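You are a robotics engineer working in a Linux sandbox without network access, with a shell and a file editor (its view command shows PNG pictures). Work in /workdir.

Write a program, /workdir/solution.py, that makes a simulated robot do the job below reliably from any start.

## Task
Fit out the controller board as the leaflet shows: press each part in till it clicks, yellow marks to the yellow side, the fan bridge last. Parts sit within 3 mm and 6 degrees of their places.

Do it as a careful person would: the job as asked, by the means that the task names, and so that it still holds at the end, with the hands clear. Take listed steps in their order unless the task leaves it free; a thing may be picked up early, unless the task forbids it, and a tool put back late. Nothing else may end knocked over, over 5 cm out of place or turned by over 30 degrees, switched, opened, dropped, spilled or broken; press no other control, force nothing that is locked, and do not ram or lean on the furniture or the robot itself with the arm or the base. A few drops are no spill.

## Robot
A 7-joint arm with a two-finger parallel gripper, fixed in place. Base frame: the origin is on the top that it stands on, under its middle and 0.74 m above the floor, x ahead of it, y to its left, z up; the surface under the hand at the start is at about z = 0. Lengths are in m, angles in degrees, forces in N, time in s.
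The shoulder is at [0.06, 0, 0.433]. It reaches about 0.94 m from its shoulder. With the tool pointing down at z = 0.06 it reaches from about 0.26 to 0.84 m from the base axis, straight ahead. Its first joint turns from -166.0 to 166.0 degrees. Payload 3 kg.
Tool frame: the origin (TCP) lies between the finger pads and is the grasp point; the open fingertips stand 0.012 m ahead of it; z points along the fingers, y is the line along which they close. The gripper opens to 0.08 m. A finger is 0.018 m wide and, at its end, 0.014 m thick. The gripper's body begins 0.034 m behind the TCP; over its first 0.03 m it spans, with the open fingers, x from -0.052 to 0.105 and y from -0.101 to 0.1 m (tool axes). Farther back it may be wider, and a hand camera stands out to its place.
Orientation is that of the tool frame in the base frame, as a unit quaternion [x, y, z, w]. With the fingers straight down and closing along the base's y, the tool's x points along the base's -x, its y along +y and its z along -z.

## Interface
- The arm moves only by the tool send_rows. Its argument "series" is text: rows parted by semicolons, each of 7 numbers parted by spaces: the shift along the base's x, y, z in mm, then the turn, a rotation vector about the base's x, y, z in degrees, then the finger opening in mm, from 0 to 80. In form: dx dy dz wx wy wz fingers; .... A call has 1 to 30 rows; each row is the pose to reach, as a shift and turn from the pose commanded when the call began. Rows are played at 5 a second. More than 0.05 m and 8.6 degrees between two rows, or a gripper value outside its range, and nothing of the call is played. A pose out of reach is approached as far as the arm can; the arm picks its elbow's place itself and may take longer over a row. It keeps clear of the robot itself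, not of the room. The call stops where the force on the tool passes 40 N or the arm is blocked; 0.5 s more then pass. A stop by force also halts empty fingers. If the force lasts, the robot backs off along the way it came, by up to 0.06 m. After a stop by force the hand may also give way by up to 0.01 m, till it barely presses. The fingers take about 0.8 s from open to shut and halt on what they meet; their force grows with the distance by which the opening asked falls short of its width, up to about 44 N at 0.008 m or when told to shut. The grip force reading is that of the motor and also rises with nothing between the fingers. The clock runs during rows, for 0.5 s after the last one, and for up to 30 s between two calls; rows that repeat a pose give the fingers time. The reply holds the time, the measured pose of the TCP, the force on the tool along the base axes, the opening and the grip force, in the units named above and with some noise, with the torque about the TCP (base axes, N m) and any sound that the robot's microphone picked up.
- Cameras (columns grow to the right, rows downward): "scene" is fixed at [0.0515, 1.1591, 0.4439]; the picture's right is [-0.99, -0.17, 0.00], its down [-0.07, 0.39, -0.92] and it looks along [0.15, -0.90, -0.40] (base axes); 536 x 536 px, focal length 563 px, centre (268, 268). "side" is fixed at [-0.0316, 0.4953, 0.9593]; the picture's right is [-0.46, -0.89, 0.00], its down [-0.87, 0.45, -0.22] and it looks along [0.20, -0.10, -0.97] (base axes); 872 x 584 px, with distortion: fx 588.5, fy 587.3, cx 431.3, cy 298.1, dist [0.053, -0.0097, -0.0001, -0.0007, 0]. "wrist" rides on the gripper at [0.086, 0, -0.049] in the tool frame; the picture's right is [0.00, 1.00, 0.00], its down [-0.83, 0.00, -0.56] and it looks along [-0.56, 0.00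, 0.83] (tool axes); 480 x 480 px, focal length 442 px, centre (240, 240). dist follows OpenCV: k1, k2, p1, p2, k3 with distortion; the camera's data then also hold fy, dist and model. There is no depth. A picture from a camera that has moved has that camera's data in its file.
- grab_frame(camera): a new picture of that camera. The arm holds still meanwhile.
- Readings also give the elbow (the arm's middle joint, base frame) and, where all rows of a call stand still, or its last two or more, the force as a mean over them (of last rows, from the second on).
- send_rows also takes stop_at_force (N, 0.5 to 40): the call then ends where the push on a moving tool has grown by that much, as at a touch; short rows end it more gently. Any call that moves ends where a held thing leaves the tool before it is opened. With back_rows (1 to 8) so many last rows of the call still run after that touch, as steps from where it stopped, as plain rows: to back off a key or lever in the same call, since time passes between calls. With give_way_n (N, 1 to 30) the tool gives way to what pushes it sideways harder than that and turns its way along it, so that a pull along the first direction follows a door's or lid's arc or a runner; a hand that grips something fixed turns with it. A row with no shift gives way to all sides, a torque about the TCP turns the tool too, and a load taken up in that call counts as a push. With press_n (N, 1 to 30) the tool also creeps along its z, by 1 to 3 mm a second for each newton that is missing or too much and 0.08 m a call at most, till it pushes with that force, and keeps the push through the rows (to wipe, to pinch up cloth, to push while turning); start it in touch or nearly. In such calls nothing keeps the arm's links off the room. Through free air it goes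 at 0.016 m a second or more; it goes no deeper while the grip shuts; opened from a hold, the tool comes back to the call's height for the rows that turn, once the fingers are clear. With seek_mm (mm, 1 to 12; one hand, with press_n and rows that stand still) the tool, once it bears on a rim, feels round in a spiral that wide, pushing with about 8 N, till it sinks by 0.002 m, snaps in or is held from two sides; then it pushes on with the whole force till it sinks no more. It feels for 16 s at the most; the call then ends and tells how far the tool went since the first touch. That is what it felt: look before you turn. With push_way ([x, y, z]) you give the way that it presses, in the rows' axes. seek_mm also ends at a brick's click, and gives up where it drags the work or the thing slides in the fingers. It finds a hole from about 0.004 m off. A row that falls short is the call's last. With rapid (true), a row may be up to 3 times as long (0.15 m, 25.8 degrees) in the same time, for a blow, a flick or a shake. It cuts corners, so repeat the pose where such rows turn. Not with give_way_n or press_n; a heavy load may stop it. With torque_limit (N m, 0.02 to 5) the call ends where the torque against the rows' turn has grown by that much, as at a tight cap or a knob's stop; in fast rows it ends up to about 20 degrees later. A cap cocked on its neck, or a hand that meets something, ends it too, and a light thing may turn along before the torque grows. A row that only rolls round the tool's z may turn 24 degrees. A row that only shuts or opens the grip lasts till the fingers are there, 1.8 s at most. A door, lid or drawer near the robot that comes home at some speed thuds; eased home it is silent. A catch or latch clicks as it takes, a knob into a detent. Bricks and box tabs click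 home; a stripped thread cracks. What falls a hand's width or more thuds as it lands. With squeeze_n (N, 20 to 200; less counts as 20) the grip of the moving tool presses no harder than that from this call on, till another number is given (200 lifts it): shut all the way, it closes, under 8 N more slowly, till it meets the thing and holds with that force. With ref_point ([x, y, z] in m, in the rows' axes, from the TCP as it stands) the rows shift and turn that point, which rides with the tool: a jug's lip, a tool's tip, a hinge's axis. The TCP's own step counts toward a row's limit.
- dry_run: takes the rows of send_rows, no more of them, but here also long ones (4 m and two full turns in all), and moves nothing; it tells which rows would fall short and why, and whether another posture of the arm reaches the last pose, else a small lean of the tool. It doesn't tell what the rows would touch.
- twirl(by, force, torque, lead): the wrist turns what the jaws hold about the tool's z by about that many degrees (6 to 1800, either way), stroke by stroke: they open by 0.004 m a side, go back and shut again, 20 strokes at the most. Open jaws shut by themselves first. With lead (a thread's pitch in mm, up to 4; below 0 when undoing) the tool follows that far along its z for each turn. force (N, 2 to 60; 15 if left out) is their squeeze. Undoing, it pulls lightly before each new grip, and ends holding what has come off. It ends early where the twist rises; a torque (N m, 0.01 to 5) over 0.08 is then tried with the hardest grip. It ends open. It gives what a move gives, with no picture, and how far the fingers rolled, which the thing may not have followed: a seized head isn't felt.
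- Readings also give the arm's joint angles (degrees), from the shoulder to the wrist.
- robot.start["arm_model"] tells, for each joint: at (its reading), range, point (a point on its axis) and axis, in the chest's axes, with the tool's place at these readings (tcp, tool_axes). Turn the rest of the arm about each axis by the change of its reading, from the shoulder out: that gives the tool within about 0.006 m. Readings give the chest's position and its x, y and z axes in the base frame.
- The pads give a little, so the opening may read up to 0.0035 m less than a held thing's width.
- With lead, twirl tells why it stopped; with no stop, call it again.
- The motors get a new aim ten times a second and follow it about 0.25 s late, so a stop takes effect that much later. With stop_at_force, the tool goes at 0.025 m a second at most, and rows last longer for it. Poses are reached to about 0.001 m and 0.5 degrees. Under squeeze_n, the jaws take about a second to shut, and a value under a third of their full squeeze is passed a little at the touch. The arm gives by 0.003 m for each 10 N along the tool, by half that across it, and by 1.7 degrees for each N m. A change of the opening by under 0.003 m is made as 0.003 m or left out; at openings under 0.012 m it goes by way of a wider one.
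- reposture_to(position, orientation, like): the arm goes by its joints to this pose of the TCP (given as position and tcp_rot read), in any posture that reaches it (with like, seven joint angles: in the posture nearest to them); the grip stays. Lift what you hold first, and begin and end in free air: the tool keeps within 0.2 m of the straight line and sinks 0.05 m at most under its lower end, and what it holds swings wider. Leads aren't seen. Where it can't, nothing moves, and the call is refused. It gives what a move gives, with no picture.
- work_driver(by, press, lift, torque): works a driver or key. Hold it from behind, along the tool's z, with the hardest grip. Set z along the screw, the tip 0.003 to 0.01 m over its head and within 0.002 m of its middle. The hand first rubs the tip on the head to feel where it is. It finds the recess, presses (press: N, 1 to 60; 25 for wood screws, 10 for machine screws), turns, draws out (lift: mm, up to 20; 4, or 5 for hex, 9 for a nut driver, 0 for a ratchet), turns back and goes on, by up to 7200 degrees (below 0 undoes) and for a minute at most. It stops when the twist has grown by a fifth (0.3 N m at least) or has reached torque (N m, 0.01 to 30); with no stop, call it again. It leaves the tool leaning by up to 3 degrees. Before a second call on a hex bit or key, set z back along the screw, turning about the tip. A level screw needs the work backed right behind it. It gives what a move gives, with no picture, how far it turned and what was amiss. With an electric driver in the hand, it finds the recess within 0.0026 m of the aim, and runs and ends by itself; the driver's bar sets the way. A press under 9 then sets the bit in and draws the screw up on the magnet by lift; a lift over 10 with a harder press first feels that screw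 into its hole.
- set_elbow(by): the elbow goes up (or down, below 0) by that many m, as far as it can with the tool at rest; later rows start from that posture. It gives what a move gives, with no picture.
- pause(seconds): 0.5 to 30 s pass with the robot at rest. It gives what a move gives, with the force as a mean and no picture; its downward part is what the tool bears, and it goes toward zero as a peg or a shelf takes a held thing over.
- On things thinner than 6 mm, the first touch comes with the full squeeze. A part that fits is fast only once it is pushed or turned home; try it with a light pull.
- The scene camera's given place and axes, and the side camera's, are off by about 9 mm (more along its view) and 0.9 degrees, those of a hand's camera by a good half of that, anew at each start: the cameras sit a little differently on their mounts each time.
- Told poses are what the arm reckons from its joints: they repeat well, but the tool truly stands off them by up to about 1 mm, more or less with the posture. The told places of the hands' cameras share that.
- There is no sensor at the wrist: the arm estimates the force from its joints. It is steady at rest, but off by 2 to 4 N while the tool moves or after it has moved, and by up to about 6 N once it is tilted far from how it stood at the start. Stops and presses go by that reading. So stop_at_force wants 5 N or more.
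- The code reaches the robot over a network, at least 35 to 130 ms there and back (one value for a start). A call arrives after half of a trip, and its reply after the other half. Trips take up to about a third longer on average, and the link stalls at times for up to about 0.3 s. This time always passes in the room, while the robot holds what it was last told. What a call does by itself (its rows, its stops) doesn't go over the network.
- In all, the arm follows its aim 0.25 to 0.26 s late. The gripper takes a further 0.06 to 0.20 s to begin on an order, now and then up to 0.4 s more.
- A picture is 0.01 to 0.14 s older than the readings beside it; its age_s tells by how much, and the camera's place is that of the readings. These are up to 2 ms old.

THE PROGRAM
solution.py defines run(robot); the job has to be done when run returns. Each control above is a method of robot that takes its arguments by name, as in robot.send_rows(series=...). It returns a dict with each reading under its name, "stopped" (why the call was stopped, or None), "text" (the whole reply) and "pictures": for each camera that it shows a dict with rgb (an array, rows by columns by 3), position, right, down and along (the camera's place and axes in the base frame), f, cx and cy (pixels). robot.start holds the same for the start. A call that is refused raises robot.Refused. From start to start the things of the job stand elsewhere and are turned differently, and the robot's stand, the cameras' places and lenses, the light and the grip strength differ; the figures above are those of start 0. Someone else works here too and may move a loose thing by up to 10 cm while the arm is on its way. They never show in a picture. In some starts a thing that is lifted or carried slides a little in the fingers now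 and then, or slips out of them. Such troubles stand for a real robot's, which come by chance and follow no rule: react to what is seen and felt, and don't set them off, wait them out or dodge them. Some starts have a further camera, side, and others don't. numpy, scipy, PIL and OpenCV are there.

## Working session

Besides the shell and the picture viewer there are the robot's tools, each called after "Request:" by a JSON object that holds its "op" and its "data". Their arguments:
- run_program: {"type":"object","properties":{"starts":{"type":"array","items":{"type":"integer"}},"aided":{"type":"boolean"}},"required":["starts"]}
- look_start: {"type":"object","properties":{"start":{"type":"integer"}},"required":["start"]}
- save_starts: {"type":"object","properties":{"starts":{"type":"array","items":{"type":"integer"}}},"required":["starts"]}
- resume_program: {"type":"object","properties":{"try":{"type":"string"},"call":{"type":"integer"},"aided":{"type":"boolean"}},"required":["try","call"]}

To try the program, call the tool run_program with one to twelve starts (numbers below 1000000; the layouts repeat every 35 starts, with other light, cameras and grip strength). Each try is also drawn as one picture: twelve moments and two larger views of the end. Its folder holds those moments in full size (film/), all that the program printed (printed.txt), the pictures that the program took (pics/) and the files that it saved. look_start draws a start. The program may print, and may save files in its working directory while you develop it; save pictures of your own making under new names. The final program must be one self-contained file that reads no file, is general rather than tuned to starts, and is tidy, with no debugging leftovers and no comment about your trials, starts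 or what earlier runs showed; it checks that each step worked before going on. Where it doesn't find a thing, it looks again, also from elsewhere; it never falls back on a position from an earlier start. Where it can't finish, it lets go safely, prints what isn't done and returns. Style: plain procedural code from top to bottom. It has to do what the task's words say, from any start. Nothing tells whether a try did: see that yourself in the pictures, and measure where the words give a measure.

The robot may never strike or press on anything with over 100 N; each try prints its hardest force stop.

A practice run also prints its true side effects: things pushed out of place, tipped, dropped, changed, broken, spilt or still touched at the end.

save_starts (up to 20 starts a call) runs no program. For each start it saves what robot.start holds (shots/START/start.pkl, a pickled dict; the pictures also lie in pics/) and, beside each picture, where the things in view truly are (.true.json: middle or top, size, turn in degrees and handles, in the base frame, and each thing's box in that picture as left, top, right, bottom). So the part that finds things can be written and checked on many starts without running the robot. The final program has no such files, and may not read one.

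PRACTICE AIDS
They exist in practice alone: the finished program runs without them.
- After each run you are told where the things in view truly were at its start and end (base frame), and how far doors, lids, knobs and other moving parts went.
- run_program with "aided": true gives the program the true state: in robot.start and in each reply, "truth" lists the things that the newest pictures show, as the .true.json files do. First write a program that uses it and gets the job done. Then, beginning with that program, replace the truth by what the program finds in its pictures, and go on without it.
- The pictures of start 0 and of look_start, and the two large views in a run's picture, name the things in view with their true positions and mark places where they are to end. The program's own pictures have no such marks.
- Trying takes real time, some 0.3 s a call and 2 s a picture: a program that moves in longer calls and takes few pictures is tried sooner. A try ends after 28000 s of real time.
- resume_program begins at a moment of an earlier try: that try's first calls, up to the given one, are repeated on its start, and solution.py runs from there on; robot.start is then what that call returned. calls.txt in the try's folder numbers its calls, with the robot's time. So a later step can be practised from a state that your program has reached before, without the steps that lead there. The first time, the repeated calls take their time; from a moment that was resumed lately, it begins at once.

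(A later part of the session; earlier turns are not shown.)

```bash
cd /workdir; cat src/s7*.py
```

```text
# ------------------------------------------------------------------------------------------------- finding the parts

SIGHTS = sphere_points(260)
RANDOM = np.random.default_rng(0)


def skin(kind, sight):
    """Samples of the faces and edges that show from one direction: point, evidence layer and weight of each."""
    model, faces, edges = kind.model, 110, 70
    eye = pose(frame_along(-sight), kind.middle + 12 * kind.radius * sight)
    corners = apply(invert(eye), kind.corners)
    low, high = corners[:, :2].min(0) * 1.08, corners[:, :2].max(0) * 1.08
    spots = low + (high - low) * (np.arange(6 * faces)[:, None] * [0.754878, 0.56984] % 1)
    rays = np.c_[spots / (12 * kind.radius), np.ones(len(spots))] @ eye[:3, :3].T
    depths, boxes, _ = cast(model, eye[:3, 3], rays)
    hits = np.resize(np.nonzero(boxes >= 0)[0], faces)
    area = np.prod(high - low) * (boxes >= 0).mean()
    canvas = Record(focal=36 * kind.radius, centre=400, relief=None, hidden=np.zeros((800, 800), np.uint8))
    shown = visible_edges(model, canvas, invert(eye))[0]
    picks = shown[np.linspace(0, len(shown) - 1, edges).astype(int)]
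    return np.r_[np.c_[eye[:3, 3] + depths[hits, None] * rays[hits], model.colours[boxes[hits]], [area / faces] * faces],
                 np.c_[model.edges[picks], [EDGE] * edges, [0.3 * area / edges] * edges]]


def prepare_kinds():
    for name, kind in KINDS.items():
        kind.name, kind.model = name, make_model(kind.boxes, 2.5 if name == 'fan bridge' else 1.2)
        kind.corners = box_corners(solids(kind.body + kind.pins)).reshape(-1, 3)
        kind.middle = (kind.corners.min(0) + kind.corners.max(0)) / 2
        kind.radius = float(length(kind.corners - kind.middle).max())
        kind.skins = np.array([skin(kind, sight) for sight in SIGHTS], np.float32)
        kind.rests = np.array([np.eye(4), spin(180)] + [spin(y=-tilt) @ spin(z=way) for tilt, way in kind.lying])
        kind.turns = np.concatenate([all_round(kind.rests, 6), all_round(invert(pose(frame_along(sphere_points(110)))), 20)])
        kind.grips = None


def all_round(frames, step):
    return (spin(z=np.arange(0, 360, step))[:, None] @ frames).reshape(-1, 4, 4)


def blot_out(view, part):
    frames, halves = part_solids(part)
    paint(view.relief, view, apply(invert(camera_of(view)), box_corners((frames, halves + 1))), 999)


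def among(picture, parts, boxes=slice(None)):
    """The picture with a relief: at each pixel, the height below which these parts or the board's boxes hide things."""
    evidence_of(picture)
    view = Record(**{**vars(picture), 'relief': np.full(picture.hidden.shape, -3, np.float32)})
    for corners, low, high in zip(apply(seen_from(picture, world.board), BOARD.corners[boxes]), BOARD.low, BOARD.high):
        paint(view.relief, view, [corners], (low[2] + high[2]) / 2 - 2)
        paint(view.relief, view, [corners[1::2]], high[2] - 1)
    for part in parts:
        blot_out(view, part)
    return view


def skins_seen(kind, seen):
    return kind.skins[((invert(seen)[:, :3, 3] - kind.middle) @ SIGHTS.T).argmax(1)]


def merits(kind, poses, pictures):
    """How well the pictures bear out each pose: the mean over the pictures of evidence times area."""
    total = np.zeros(len(poses))
    for picture in pictures:
        seen = seen_from(picture, poses).astype(np.float32)
        samples, evidence, camera = skins_seen(kind, seen), evidence_of(picture), camera_of(picture).astype(np.float32)
        points = samples[..., :3] @ np.swapaxes(seen[:, :3, :3], 1, 2) + seen[:, None, :3, 3]
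        column, row = np.clip(project(picture, points) + 0.5, 0, evidence.shape[1] - 1).astype(np.int32).T
        shown = (points @ camera[2, :3] + camera[2, 3]).T > picture.relief[row, column]
        total += (evidence[samples[..., 3].T.astype(np.int32), row, column] * samples[..., 4].T * shown).sum(0)
    return total / 50 / len(pictures)


def support_heights(point):
    """The least and the greatest height at which a thing near this point can rest."""
    x, y, _ = apply(invert(world.board), point)
    near = ((BOARD.low[:, :2] - 14 < (x, y)) & (BOARD.high[:, :2] + 14 > (x, y))).all(1)
    floor = PCB_TOP if abs(x) < 95 and abs(y) < 58 else KIT_TOP * (abs(x) < 280 and abs(y - 10) < 90)
    return floor, BOARD.high[near, 2].max(initial=0)


def guesses_at(kind, spot):
    """Poses of a part, turned every way and resting on something, that put its colour on a spot of a picture."""
    camera, (floor, ceiling) = camera_of(spot.picture), support_heights(spot.point)
    turns = pose(position=spot.point) @ kind.turns
    samples = skins_seen(kind, seen_from(spot.picture, turns))
    weights = np.isin(samples[..., 3], spot.layers) * samples[..., 4]
    if kind.radius > 50 and spot.area < 2600:
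        weights = weights * (samples[..., 0] > 0)
    shows = weights.sum(1) > 0.3 * min(spot.area, weights.sum(1).max())
    turns = kind.turns[shows]
    anchors = (samples[shows, :, :3] * weights[shows, :, None]).sum(1) / weights[shows].sum(1)[:, None]
    turns = turns @ pose(position=-anchors)
    bottom, ray = apply(turns, kind.corners)[..., 2].min(1, initial=0), spot.point - camera[:3, 3]
    levels = sorted({floor, max(floor, min(ceiling, KIT_TOP)), ceiling if ceiling > HOLDER_TOP else floor})
    return np.concatenate([pose(position=camera[:3, 3] + ray * (level - bottom - camera[2, 3])[:, None] / ray[2]) @ turns
                           for level in levels])


def distinct(kind, poses, values, count, apart):
    """The best poses whose corners lie that far from each other's."""
    corners, chosen, values = apply(poses, kind.corners[:8]), [], values.copy()
    while len(chosen) < count and values.max() > -np.inf:
        chosen.append(values.argmax())
        values[length(corners - corners[chosen[-1]]).mean(1) < apart] = -np.inf
    return poses[chosen]


def unrest(kind, poses):
    """The angle between each pose and the nearest in which such a part can rest."""
    return np.degrees(np.arccos(np.minimum(1, (poses[..., 2, :3] @ kind.rests[:, 2, :3].T).max(-1))))


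def search(kind, guesses, pictures, count, leaning):
    """Improves the best guesses by ever smaller random steps, which change their lean only if that is asked for. Gives
    the poses and their merits, best first."""
    floor, ceiling = support_heights(apply(guesses[0], kind.middle))
    scale = np.repeat([0.7, 65 / kind.radius], 3) * [1, 1, 1, leaning, leaning, 1]

    def judged(poses):
        bottom = apply(poses, kind.corners)[..., 2].min(1)
        astray = np.maximum(0, abs(bottom - np.clip(bottom, floor - 1, ceiling)) - 2)
        return merits(kind, poses, pictures) - 0.2 * kind.radius * astray ** 2

    guesses = guesses[np.argsort(-judged(guesses))[:400]]
    guesses = (pose(position=2 * np.r_[[(0, 0, 0)], CORNERS])[:, None] @ guesses).reshape(-1, 4, 4)
    poses = distinct(kind, guesses, judged(guesses), 4 * count, 0.4 * kind.radius)
    for size in (2, 1.6, 1.3, 1, 0.8, 0.6, 0.45, 0.3):
        steps = RANDOM.normal(size=(len(poses), 50, 6)) * size * scale
        steps[:, 0] = 0
        centres = pose(position=apply(poses, kind.middle))
        trials = centres[:, None] @ nudge(steps) @ (invert(centres) @ poses)[:, None]
        values = judged(trials.reshape(-1, 4, 4)).reshape(len(poses), -1)
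        poses = distinct(kind, trials[np.arange(len(poses)), values.argmax(1)], values.max(1),
                         count * (2 if size > 1 else 1), 0.3 * kind.radius)
    return poses, judged(poses)


def showing(pictures, point, margin):
    """The pictures in which a point shows with some room round it."""
    chosen = []
    for picture in pictures:
        at = apply(invert(camera_of(picture)), point)
        column, row = np.clip(project(picture, at + margin * CORNERS), 0, len(picture.hidden) - 1).astype(int).T
        chosen += [picture] if at[2] > 50 and not picture.hidden[row, column].any() else []
    return chosen


def spots_in(picture, colours):
    """Patches of the given colours in a picture: where they lie and how large they are."""
    layers = [COLOUR_NAMES.index(colour) for colour in colours]
    mask = ((evidence_of(picture)[layers].max(0) > 22) & (picture.relief < 999)).astype(np.uint8)
    mask = cv2.morphologyEx(cv2.morphologyEx(mask, cv2.MORPH_OPEN, np.ones((2, 2))), cv2.MORPH_CLOSE, np.ones((4, 4)))
    _, _, stats, middles = cv2.connectedComponentsWithStats(mask)
    low, high = on_level(picture, middles[1:], 18), on_level(picture, middles[1:], 38)
    points = np.where((abs(apply(invert(world.board), high)[:, :2]) < (108, 70)).all(1, keepdims=True), high, low)
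    areas = stats[1:, 4] * (apply(invert(camera_of(picture)), points)[:, 2] / picture.focal) ** 2
    return [Record(picture=picture, point=point, area=area, layers=layers) for point, area in zip(points, areas)]


def likely_spots(pictures, kind, colours):
    """One spot for each place where the colours could belong to such a part, the largest first."""
    least, most = (500, 9000) if kind.radius > 50 else (8, 800)
    spots = [spot for picture in pictures for spot in spots_in(picture, colours) if least < spot.area < most]
    chosen = []
    for spot in sorted(spots, key=lambda spot: -spot.area):
        if all(length(spot.point - other.point) > 0.9 * kind.radius for other in chosen):
            chosen.append(spot)
    return chosen


def middle_of(part):
    return apply(part.pose, part.kind.middle)


def new_part(kind, poses, merit, views):
    """A part at the first of these poses. It is sure once it has been seen closely."""
    return Record(kind=kind, pose=poses[0], others=poses, merit=merit, score=merit, views=views, sure=False,
                  seated=False)


def candidates(kind, pictures, colours, allowed):
    """The best poses of such a part, resting or leaning, at each allowed spot of the colours."""
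    found = []
    for spot in [spot for spot in likely_spots(pictures, kind, colours) if allowed(spot.point)][:10]:
        views, guesses = showing(pictures, spot.point, 6)[:4] or [spot.picture], guesses_at(kind, spot)
        resting = guesses[unrest(kind, guesses) < 1]
        if len(resting):
            poses, values = joined(search(kind, resting, views, 3, False), search(kind, guesses, views, 2, True))
            found.append(new_part(kind, poses[np.argsort(-values)], values.max(), views))
    return found


def relay_in_holder(pictures, allowed):
    """The relay has its holder's colour, so there it's known by its edges alone."""
    kind, frame = KINDS['relay'], world.board @ shift(*[place[1:] for place in HOLDERS if place[0] == 'relay'][0], HOLDER_TOP)
    views = showing(pictures, frame[:3, 3], 12)
    if not views or not allowed(frame[:3, 3]):
        return []
    frame, quality = fit_edges(kind.model, views, frame, [0.7, 0.7, 0.3, 1, 1, 1], [2, 1.5, 1])
    note('  holder q %.2f' % quality) #D
    return [new_part(kind, frame[None], 600 * quality, views)] if quality > 0.17 else []


def on_table(point):
    """Whether a point lies where parts may lie: near the kit and before the leaflet."""
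    x, y, _ = apply(invert(world.board), point)
    along, behind, _ = apply(invert(world.leaflet), point)
    return abs(x) < 540 and -300 < y < 300 and (behind < 5 or abs(along) > 240)


def overlap(part, blocks):
    """How deep the part's body reaches into these boxes."""
    body = solids(part.kind.body)
    return -min(clearance(part.pose[None], (body[0][i:i + 1], body[1][i:i + 1]), blocks, 0)[0] for i in range(len(body[0])))


def identify(pictures, names, known, allowed, expected=None):
    """The parts of the named kinds that show beside the known ones. Those with a strong colour come first; what is left
    of yellow, gold and grey may then be a radio, a relay or a driver on its head. With an expected part, the pictures
    are close ones of it."""
    vivid = [(name, [KINDS[name].sign]) for name in KINDS if KINDS[name].sign in COLOUR_NAMES[VIVID]]
    faint = [(name, ['yellow', 'gold']) for name in ('radio', 'relay', 'blue driver', 'red driver')]
    parts, views = [], [among(picture, known) for picture in pictures]
    for searches in (vivid, faint + [('relay', ['slate'])], []):
        found = [part for name, colours in searches if name in names
                 for part in candidates(KINDS[name], views, colours, allowed)]
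        if not searches and 'relay' in names:
            found = relay_in_holder(views, allowed)
        if expected and searches is vivid and expected.kind.sign in COLOUR_NAMES[VIVID]:
            poses, values = search(expected.kind, expected.pose[None], views, 2, True)
            found.append(new_part(expected.kind, poses, values[0], views))
            found[-1].others = np.concatenate([poses, expected.pose[None]])
        found = [part for part in found if part.merit > 10]
        for part in found if expected else []:
            sharpen(part)
            part.score += 30 * (part.kind is expected.kind)
            twins = [KINDS[name] for name in sorted(names) if KINDS[name].body == part.kind.body]
            part.kind = max(twins, key=lambda kind: merits(kind, part.pose[None], part.views)[0], default=part.kind)
        for part in sorted(found, key=lambda part: -part.score):
            blocks = joined(world.furniture[0], *map(part_solids, known + parts))
            if not searches or merits(part.kind, part.pose[None], part.views)[0] > max(10, part.merit / 2) and (
                    part.merit > 80 or overlap(part, blocks) < 4):
                parts.append(part)
                for view in views:
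                    blot_out(view, part)
    return parts


def settle(part):
    """Where a part is about in one of its resting poses, on the table, on the kit or in a holder, makes that exact."""
    kind, middle = part.kind, middle_of(part)
    up = kind.rests[(kind.rests[:, 2, :3] @ part.pose[2, :3]).argmax(), 2, :3]
    swing_by = np.degrees(np.cross(part.pose[:3, :3] @ up, [0, 0, 1]))
    rested = pose(turn(swing_by), middle) @ pose(position=-middle) @ part.pose
    bottom, upright = apply(rested, kind.corners)[:, 2].min(), up[2] > 0.99
    holders = apply(world.board, [(x, y, HOLDER_TOP) for _, x, y in HOLDERS] + [(-185, 94, HOLDER_TOP)])
    held = upright and length(holders - rested[:3, 3]).min() < 5
    gap = rested[2, 3] - HOLDER_TOP if held else bottom - KIT_TOP * (bottom > KIT_TOP / 2)
    if length(swing_by) < 7 and (abs(gap) < 3 or upright):
        part.pose = shift(z=-gap * (abs(gap) < 3)) @ rested


def sharpen(part):
    """Fits the best poses of a part to the edges in close pictures and keeps the one that agrees best."""
    kind, views, reach = part.kind, part.views, [6, 4] * (part.kind.radius > 50) + [3, 2, 1.5, 1]

    def fitted(frames):
        fits = [fit_edges(kind.model, views, frame, [2, 2, 2, *[1 if unrest(kind, frame) < 1 else 6] * 2, 6], reach,
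                          invert(frame) @ pose(position=apply(frame, kind.middle))) for frame in frames]
        poses, qualities = map(np.array, zip(*fits))
        values = merits(kind, poses, views)
        return poses, qualities, values, values + kind.radius * (30 * qualities + 1.5 * (unrest(kind, poses) < 4))

    first = fitted(part.others)
    poses, qualities, values, scores = joined(first, fitted(first[0][[first[3].argmax()]] @ spin(z=180)))
    best = scores.argmax()
    part.pose, part.merit, part.score = poses[best], values[best], scores[best]
    part.sure = len(views) > 1 and qualities[best] > (0.12 if part.merit > 90 else 0.19)
    part.says = 'merit', values[best].round(), qualities[best].round(2) #D
    settle(part)


def others_than(part):
    return [other for other in world.parts if other is not part]


def wanted_kinds():
    """The kinds to look for: those of the steps still to do, but not the bridge while its place is known."""
    steps = STEPS[sum(part.seated for part in world.parts):]
    return {step[0] for step in steps} - {part.kind.name for part in world.parts if part.sure and part.kind.radius > 50}


def survey(pictures):
    """Finds the loose parts roughly. Those that have been seen closely are kept if they still show in their places."""
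    for part in [part for part in world.parts if not part.seated]:
        views = [among(picture, []) for picture in showing(pictures, middle_of(part), 6)]
        if views and (not part.sure or merits(part.kind, part.pose[None], views)[0] < 20):
            world.parts.remove(part)
    for part in identify(pictures, wanted_kinds(), world.parts, on_table):
        part.views = None
        world.parts.append(part)
        note('  rough', part.kind.name, where(part.pose), round(part.merit)) #D


def look_from_sides(point, count, distances, apart, taken=()):
    pictures = []
    for _ in range(count):
        picture = look_at(point, distances, [*taken, *pictures], apart, (34, 20, 48, 6, -8, 60))
        pictures += [picture] if picture else []
    return pictures


def recognise(pictures, part):
    """Finds a part and its neighbours anew in close pictures, and gives those found."""
    point, reach = middle_of(part), 110 if part.kind.radius > 50 else 55
    world.parts = [other for other in others_than(part) if other.seated or other.kind.radius > 50
                   or length(middle_of(other) - point) > 40 or len(showing(pictures, middle_of(other), 8)) < 2]
    known = [middle_of(other) for other in world.parts]

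    def allowed(at):
        return length((at - point)[:2]) < reach and on_table(at) and all(length(at - other) > 12 for other in known)

    found = identify(pictures, wanted_kinds(), world.parts, allowed, part) if pictures else []
    for new in found:
        note('  seen', new.kind.name, where(new.pose), *new.says, '' if new.sure else 'UNSURE') #D
        keep(new.views, new, 'seen') #D
        new.views = None if new.sure else [Record(told=picture.told) for picture in pictures]
        if new.sure or new.merit > 60:
            world.parts.append(new)
    return [new for new in found if new in world.parts]


def inspect(part):
    """Looks closely at a part from two sides. True if such a part is there."""
    distances = (270, 240, 300) if part.kind.radius > 50 else (150, 180, 220)
    pictures = look_from_sides(middle_of(part), 2, distances, 35, part.views or ())
    return any(new.kind is part.kind for new in recognise(pictures, part))


def find_again(part):
    """Looks for a part that may have moved: closely where it was, and if it isn't there, round about."""
    if not inspect(part):
        note('! look around') #D
        survey(look_from_sides(middle_of(part), 3, (330, 290, 370), 25))


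def find(name):
    """A loose part of this kind that has been seen closely. If none is known, looks at whatever might be one, then
    over the whole table again."""
    for attempt in range(4):
        if attempt > 1:
            note('! overview') #D
            survey(overview(40 * (attempt - 2)))
        for part in sorted(world.parts, key=lambda part: (part.kind.name != name, -part.merit)) + [None]:
            ready = [other for other in world.parts if other.kind.name == name and other.sure and not other.seated]
            if ready:
                return min(ready, key=lambda other: tilt_of(other.pose))
            if part in world.parts and not part.sure and (part.kind.name == name or attempt and part.merit > 40):
                find_again(part) if part.kind.name == name and part.merit > 100 else inspect(part)
    return None


def track(part, view, turned, shifts, pivot, spread):
    """Finds a part near its expected pose in one picture, trying each of the turned poses with each of the shifts and
    then fitting edges about the pivot. Gives the pose and the quality of the fit."""
    kind, field, trials, values = part.kind, edge_field(view), [], []

    def worth(poses, edges):
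        moved = length(apply(poses, kind.middle) - middle_of(part)) / 1.2
        angle = np.minimum(angle_between(poses, part.pose), 10) * kind.radius / 70
        return merits(kind, poses, [view]) + kind.radius * (30 * edges - 0.7 * np.log1p(moved ** 2 + angle ** 2))

    for frame in turned:
        trials.append(pose(position=shifts) @ frame)
        index, _, normals = visible_edges(kind.model, view, seen_from(view, frame))
        pixels = project(view, apply(seen_from(view, trials[-1]), kind.model.edges[index]))
        column, row = np.clip(pixels + 0.5, 0, len(field) - 1).astype(int).transpose(2, 0, 1)
        values.append(worth(trials[-1], (field[row, column] * edge_weights(normals)).sum((1, 2)) / (len(index) + 10)))
    guesses = [part.pose, *distinct(kind, np.concatenate(trials), np.concatenate(values), 4, 1.5)]
    fits = [fit_edges(kind.model, [view], guess, spread, [2, 1.5, 1], invert(guess) @ pivot) for guess in guesses]
    poses, qualities = map(np.array, zip(*fits))
    best = worth(poses, qualities).argmax()
    TRACKED[:] = worth(poses, qualities).round(), qualities.round(2) #D
    return poses[best], qualities[best]
```

```bash
cd /workdir; cat src/s8*.py
```

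```text
# ----------------------------------------------------------------------------------------------------------- planning

def grips_on(kind, limits, axis, cost):
    """Tool poses in the part's frame that hold a box of it along one axis, each with a cost."""
    low, high = np.reshape(limits, (3, 2)).T
    closing, down = np.eye(3)[axis], np.array([0, 1, 0] if axis == 2 else [0, 0, -1])
    width, size = (high - low)[axis], (high - low) * (1 - closing)
    middle = pose(np.array([np.cross(closing, down), closing, down]).T, (low + high) / 2)
    turns = (middle @ spin(z=[0, 180])[:, None] @ spin(y=np.arange(-180, 180, 3))).reshape(-1, 4, 4)
    face = (low + high) / 2 + size * (np.arange(100)[:, None] * [0.819173, 0.671044, 0.5497] % 1 - 0.5)
    across, _, along = np.moveaxis(apply(invert(turns), face), 2, 0)
    depth, side = grid(np.arange(3, 20, 1.1), np.linspace(-1, 1, 9))
    x, z = side * (across.max(1, keepdims=True) + 2), along.min(1, keepdims=True) + depth - 12
    covered = (abs(across[:, None] - x[..., None]) < 9) & (abs(along[:, None] - z[..., None] - 2.5) < 9.5)
    area = covered.mean(2) * np.prod(size + closing)
    which, spot = np.nonzero(area > 12)
    poses = turns[which] @ shift(x[which, spot], 0, z[which, spot])
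    free = clearance(poses, hand(width + 3), solids(kind.body + kind.pins), 2) > 1.3
    cost = cost + 40 / np.sqrt(area[which, spot]) + 0.05 * abs(x[which, spot])
    return Record(width=width, axis=axis, turns=turns, which=which[free], poses=poses[free], cost=cost[free])


def grips(kind):
    if kind.grips is None:
        whole = np.c_[kind.corners.min(0), kind.corners.max(0)]
        if kind.radius > 50:
            faces = [(kind.body[0], 0, 0), (kind.body[0], 1, 2), ((30, 45, -9, 9, 9, 13), 1, 4),
                     ((-45, -30, -9, 9, 9, 13), 1, 4)]
        else:
            faces = [(limits, axis, axis + index) for index, limits in enumerate(kind.body) for axis in (0, 1)]
            faces.append((kind.body[0][:4] + tuple(whole[2]), 2, 7))
        kind.grips = [grips_on(kind, *face) for face in faces]
    return kind.grips


def cost_of_room(tools, opening, blocks):
    """A cost that grows as the hand comes close to things, and is infinite where it would touch them."""
    tips, body = clearance(tools, fingers(opening), blocks, 2), np.zeros(len(tools))
    body[tips > 0.3] = clearance(tools[tips > 0.3], HAND_BODY, blocks, 8)
    return np.where(body > 2, 1.2 * (2 - tips) + 0.6 * (8 - body) + 0.02 * (180 - tilt_of(tools)), np.inf)


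def cost_of_reach(tools):
    """A cost that grows with awkward postures and near the robot's own body, and is infinite out of reach."""
    able, joints = reachable(tools)
    spare = np.minimum(joints - world.arm.range[:, 0], world.arm.range[:, 1] - joints)
    cost = 0.06 * np.maximum(0, abs(joints[:, 2]) - 10) + 0.15 * np.maximum(0, 14 - spare).sum(1)
    return np.where(able, cost + 0.15 * (30 - clearance(tools, HAND_BODY, STAND, 30)), np.inf)


def lowest(frames, body):
    """The height of the lowest corner of a body in each frame."""
    return (frames[..., 2, :3] @ box_corners(body).reshape(-1, 3).T).min(-1) + frames[..., 2, 3]


def hover(tools):
    """The pose from which the tool comes in, and where the camera sees what the fingers are about to take."""
    return shift(z=22) @ tools @ shift(z=-22)


def picks(part, skews=(0,)):
    """The grips that can be taken where the part lies, in groups of the same width and opening. Where the faces lean,
    the hand may also lean less than they do. Grips that are skewed against the faces aren't firm."""
    blocks, groups, middle = obstacles(part), [], pose(position=middle_of(part))
    outline = apply(invert(middle) @ part.pose, part.kind.corners)
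    for grip in grips(part.kind):
        closing = part.pose[:3, grip.axis]
        slope = np.degrees(np.arcsin(np.clip(closing[2], -1, 1)))
        hinge = np.cross(closing, [0, 0, -1]) * np.sign(slope) / max(np.hypot(*closing[:2]), 1e-6)
        eases = sorted({0, min(abs(slope), 25) * (abs(slope) > 6)}) if abs(slope) < 55 else []
        for ease, skew in zip(*grid(eases, skews)):
            turned = spin(z=skew) @ pose(turn(ease * hinge))
            frame = middle @ turned @ invert(middle) @ part.pose
            width = 2 * abs(outline @ frame[:3, grip.axis]).max() if skew else grip.width
            reach = np.full(len(grip.turns), np.inf)
            steep = (tilt_of(frame @ grip.turns) > 112) & (width < 65)
            reach[steep] = cost_of_reach(hover(frame @ grip.turns[steep] @ shift(z=-12)))
            index = np.nonzero(reach[grip.which] < np.inf)[0]
            index = index[lowest(frame @ grip.poses[index], hand(width)) > 0]
            for spare, extra in ((10, 0), (5, 3)):
                opening = max(13, width + spare + 0.25 * ease)
                cost = cost_of_room(frame @ grip.poses[index], opening, blocks) + extra + 0.15 * (ease + abs(skew))
                free = index[cost < np.inf]
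                groups.append(Record(width=width, opening=opening, frame=frame, poses=grip.poses[free], firm=not skew,
                                     cost=cost[cost < np.inf] + grip.cost[free] + reach[grip.which[free]]))
                index = index[cost == np.inf]
    return [group for group in groups if len(group.poses)]


def kit_places(part, next_tools, away_from):
    """Free places on the kit, turned every way, from which the hand can take the part again in the given ways."""
    size, blocks = part.kind.radius, obstacles(part)
    x, y, heading = grid(np.arange(-282, 283, 12), np.arange(-86, 107, 12), np.arange(0, 360, 15))
    places = world.board @ shift(x, y, KIT_TOP) @ spin(z=heading)
    if away_from:
        places = places[length(places[:, :3, 3] - middle_of(away_from)) > 110 + size]
    plot = solids([(-24, 24, -size - 4, size + 4, 2, 30) if size > 50 else (-17, 17, -17, 17, 2, 30)])
    places = places[clearance(places, plot, blocks, 1) > 0]
    corners = abs(apply(invert(world.board) @ places, box_corners(plot)[0] * 0.7) - (0, 10, 0)).max(1)
    margin = np.minimum(300 - corners[:, 0], 110 - corners[:, 1])
    some = RANDOM.permutation(np.nonzero(margin > -3)[0])[:2500]
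    places = places[some]
    cost = 0.004 * length(places[:, :3, 3] - middle_of(part)) + 0.15 * np.maximum(0, 10 - margin[some])
    for tool in next_tools:
        cost = cost + cost_of_room(places @ tool, 52 if size > 50 else 38, blocks)
    places, cost = places[cost < np.inf], cost[cost < np.inf]
    cost = cost + cost_of_reach(places @ next_tools[0])
    return places[cost < np.inf], cost[cost < np.inf]


def set_down(kind, turns):
    """The turned poses moved so that the part's middle is over the origin and its lowest corner is at zero."""
    middles = apply(turns, kind.middle)
    return shift(-middles[:, 0], -middles[:, 1], -apply(turns, kind.corners)[..., 2].min(1)) @ turns


def goals(part, seat, away_from):
    """What can be done with a part, the most useful first: to seat it, stand it on its pins, or lay it down. Gives the
    purpose, places with their costs, and the part's poses at a place."""
    kind, tilt = part.kind, tilt_of(part.pose)
    if seat and (kind.slim or tilt < 40):
        places = world.board @ shift(*seat) @ spin(z=[0] if kind.keyed else [0, 180])
        yield 'seat', places, np.zeros(len(places)), np.eye(4)[None]
    if kind.tipping:
        lean, way = grid(np.linspace(-1, 1, 5) * kind.tipping, (0, 90))
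        yield ('stand', *kit_places(part, shift(z=26) @ tool_pose(np.array([0, 90]), 0), away_from),
               set_down(kind, spin(y=lean) @ spin(z=way)))
    tilts = tilt_of(kind.rests).round()
    for rest in sorted(set(tilts[(tilts > 0) & (tilts < max(tilt + 20, 110))] // 30)):
        turns = set_down(kind, kind.rests[tilts // 30 == rest])
        height = max(16.5, apply(turns[0], kind.middle)[2] + 6)
        again = shift(z=height) @ tool_pose(0, min(54, tilt_of(turns[0])))
        yield ('lay', *kit_places(part, again[None], away_from), turns)


def released(width):
    """The opening that frees a thing of this width."""
    return max(13, width + 5)


def alike(first, second, angle=10, distance=15):
    return (angle_between(first, second) < angle) & (length((first - second)[..., :3, 3]) < distance)


def cost_of_failures(tools):
    return sum((5 * alike(tools, failed) for failed in world.failures), np.zeros(len(tools)))


def pairings(part, group, purpose, places, place_cost, turns):
    """The best ways to take the part by a grip of the group and bring it to a place."""
    grip, way = grid(np.arange(len(group.poses)), np.arange(len(turns)))
    tools, seating = turns[way] @ group.poses[grip], purpose == 'seat'
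    tips, body = lowest(tools, fingers(group.width)), lowest(tools, HAND_BODY)
    cost = (group.cost + cost_of_failures(group.frame @ group.poses))[grip]
    if seating:
        cost += 0.12 * (180 - tilt_of(tools)) + 5 * np.maximum(0, tools[:, 2, 0] - 0.3)
        fit = np.full(len(tools), group.firm)
    else:
        cost += 0.3 * np.maximum(0, 6 - body) + 1.2 * np.maximum(0, 2 - tips)
        same_side = turns[way, 2, :3] @ part.pose[2, :3] > 0.9
        cost += 0.3 * tilt_of(turns[way]) if purpose == 'stand' else 8 * world.laid * same_side
        fit = (tips > 0.3) & (body > -9) & (group.firm | same_side)
    fit &= tilt_of(tools) > 115
    pair, place = grid(np.nonzero(fit)[0][np.argsort(cost[fit])][:6000 if seating else 250], np.arange(len(places)))
    some = RANDOM.permutation(len(pair))[:6000]
    pair, place = pair[some], place[some]
    ends = places[place] @ tools[pair]
    total = cost[pair] + place_cost[place] + cost_of_failures(ends)
    total += cost_of_room(ends, released(group.width), obstacles(part))
    some = np.argsort(total)[:min(400, (total < np.inf).sum())]
    total[some] += cost_of_reach(hover(ends[some]))
    return [Record(part=part, purpose=purpose, cost=total[i], width=group.width, opening=group.opening, firm=group.firm,
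                   pick=group.frame @ group.poses[grip[pair[i]]], grip=group.poses[grip[pair[i]]], place=ends[i],
                   goal=places[place[i]] @ turns[way[pair[i]]]) for i in some if total[i] < np.inf]


def passable(tool, width, opening, blocks):
    """Whether the hand gets from this pose to its hover pose when open, and straight up when shut."""
    ways = straight(tool, hover(tool), 12), shift(z=[0, 9, 18]) @ tool
    gaps = [clearance(way, hand(between), blocks, 2).min() for way, between in zip(ways, (opening, width))]
    return min(gaps) > 0 and reachable(np.concatenate(ways))[0].all()


def best_plan(part, groups, seat, away_from=None):
    """The best move that brings the part nearer to its seat, or away from another part. None if there is none."""
    blocks = obstacles(part)
    for goal in goals(part, seat, away_from) if groups else []:
        barred = []
        for plan in sorted((plan for group in groups for plan in pairings(part, group, *goal)), key=lambda p: p.cost):
            ends = [(plan.place, released(plan.width))] + [(plan.pick, plan.opening)] * (not world.held)
            if len(barred) < 80 and not any(alike(tool, np.reshape(barred, (-1, 4, 4)), 4, 3).any() for tool, _ in ends):
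                blocked = [tool for tool, opening in ends if not passable(tool, plan.width, opening, blocks)]
                if not blocked:
                    return plan
                barred += blocked
    return None


def plan_for(part, seat, away_from=None):
    """A move for a part that lies loose, with a firm grip if possible. None if it can't be lifted."""
    gaps = clearance(shift(z=[0, 9, 18]) @ part.pose, solids(part.kind.body), obstacles(part), 1)
    if gaps[1:].min() < min(gaps[0], 0) - 1.5:
        return None
    return (best_plan(part, picks(part), seat, away_from)
            or best_plan(part, picks(part, (-42, -28, -14, 14, 28, 42)), seat, away_from))


def in_the_way_of(part, seat):
    """A loose part without which, and those that lie nearer, this one could be moved. None if there is none."""
    everything, own = world.parts, solids(part.kind.body)
    gaps = {other: clearance(part.pose[None], own, part_solids(other), 130)[0]
            for other in others_than(part) if not other.seated}
    for other in sorted((other for other in gaps if gaps[other] < 130), key=gaps.get)[:4]:
        world.parts = others_than(other)
        if plan_for(part, seat):
            world.parts = everything
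            return other
    world.parts = everything
    return None
```

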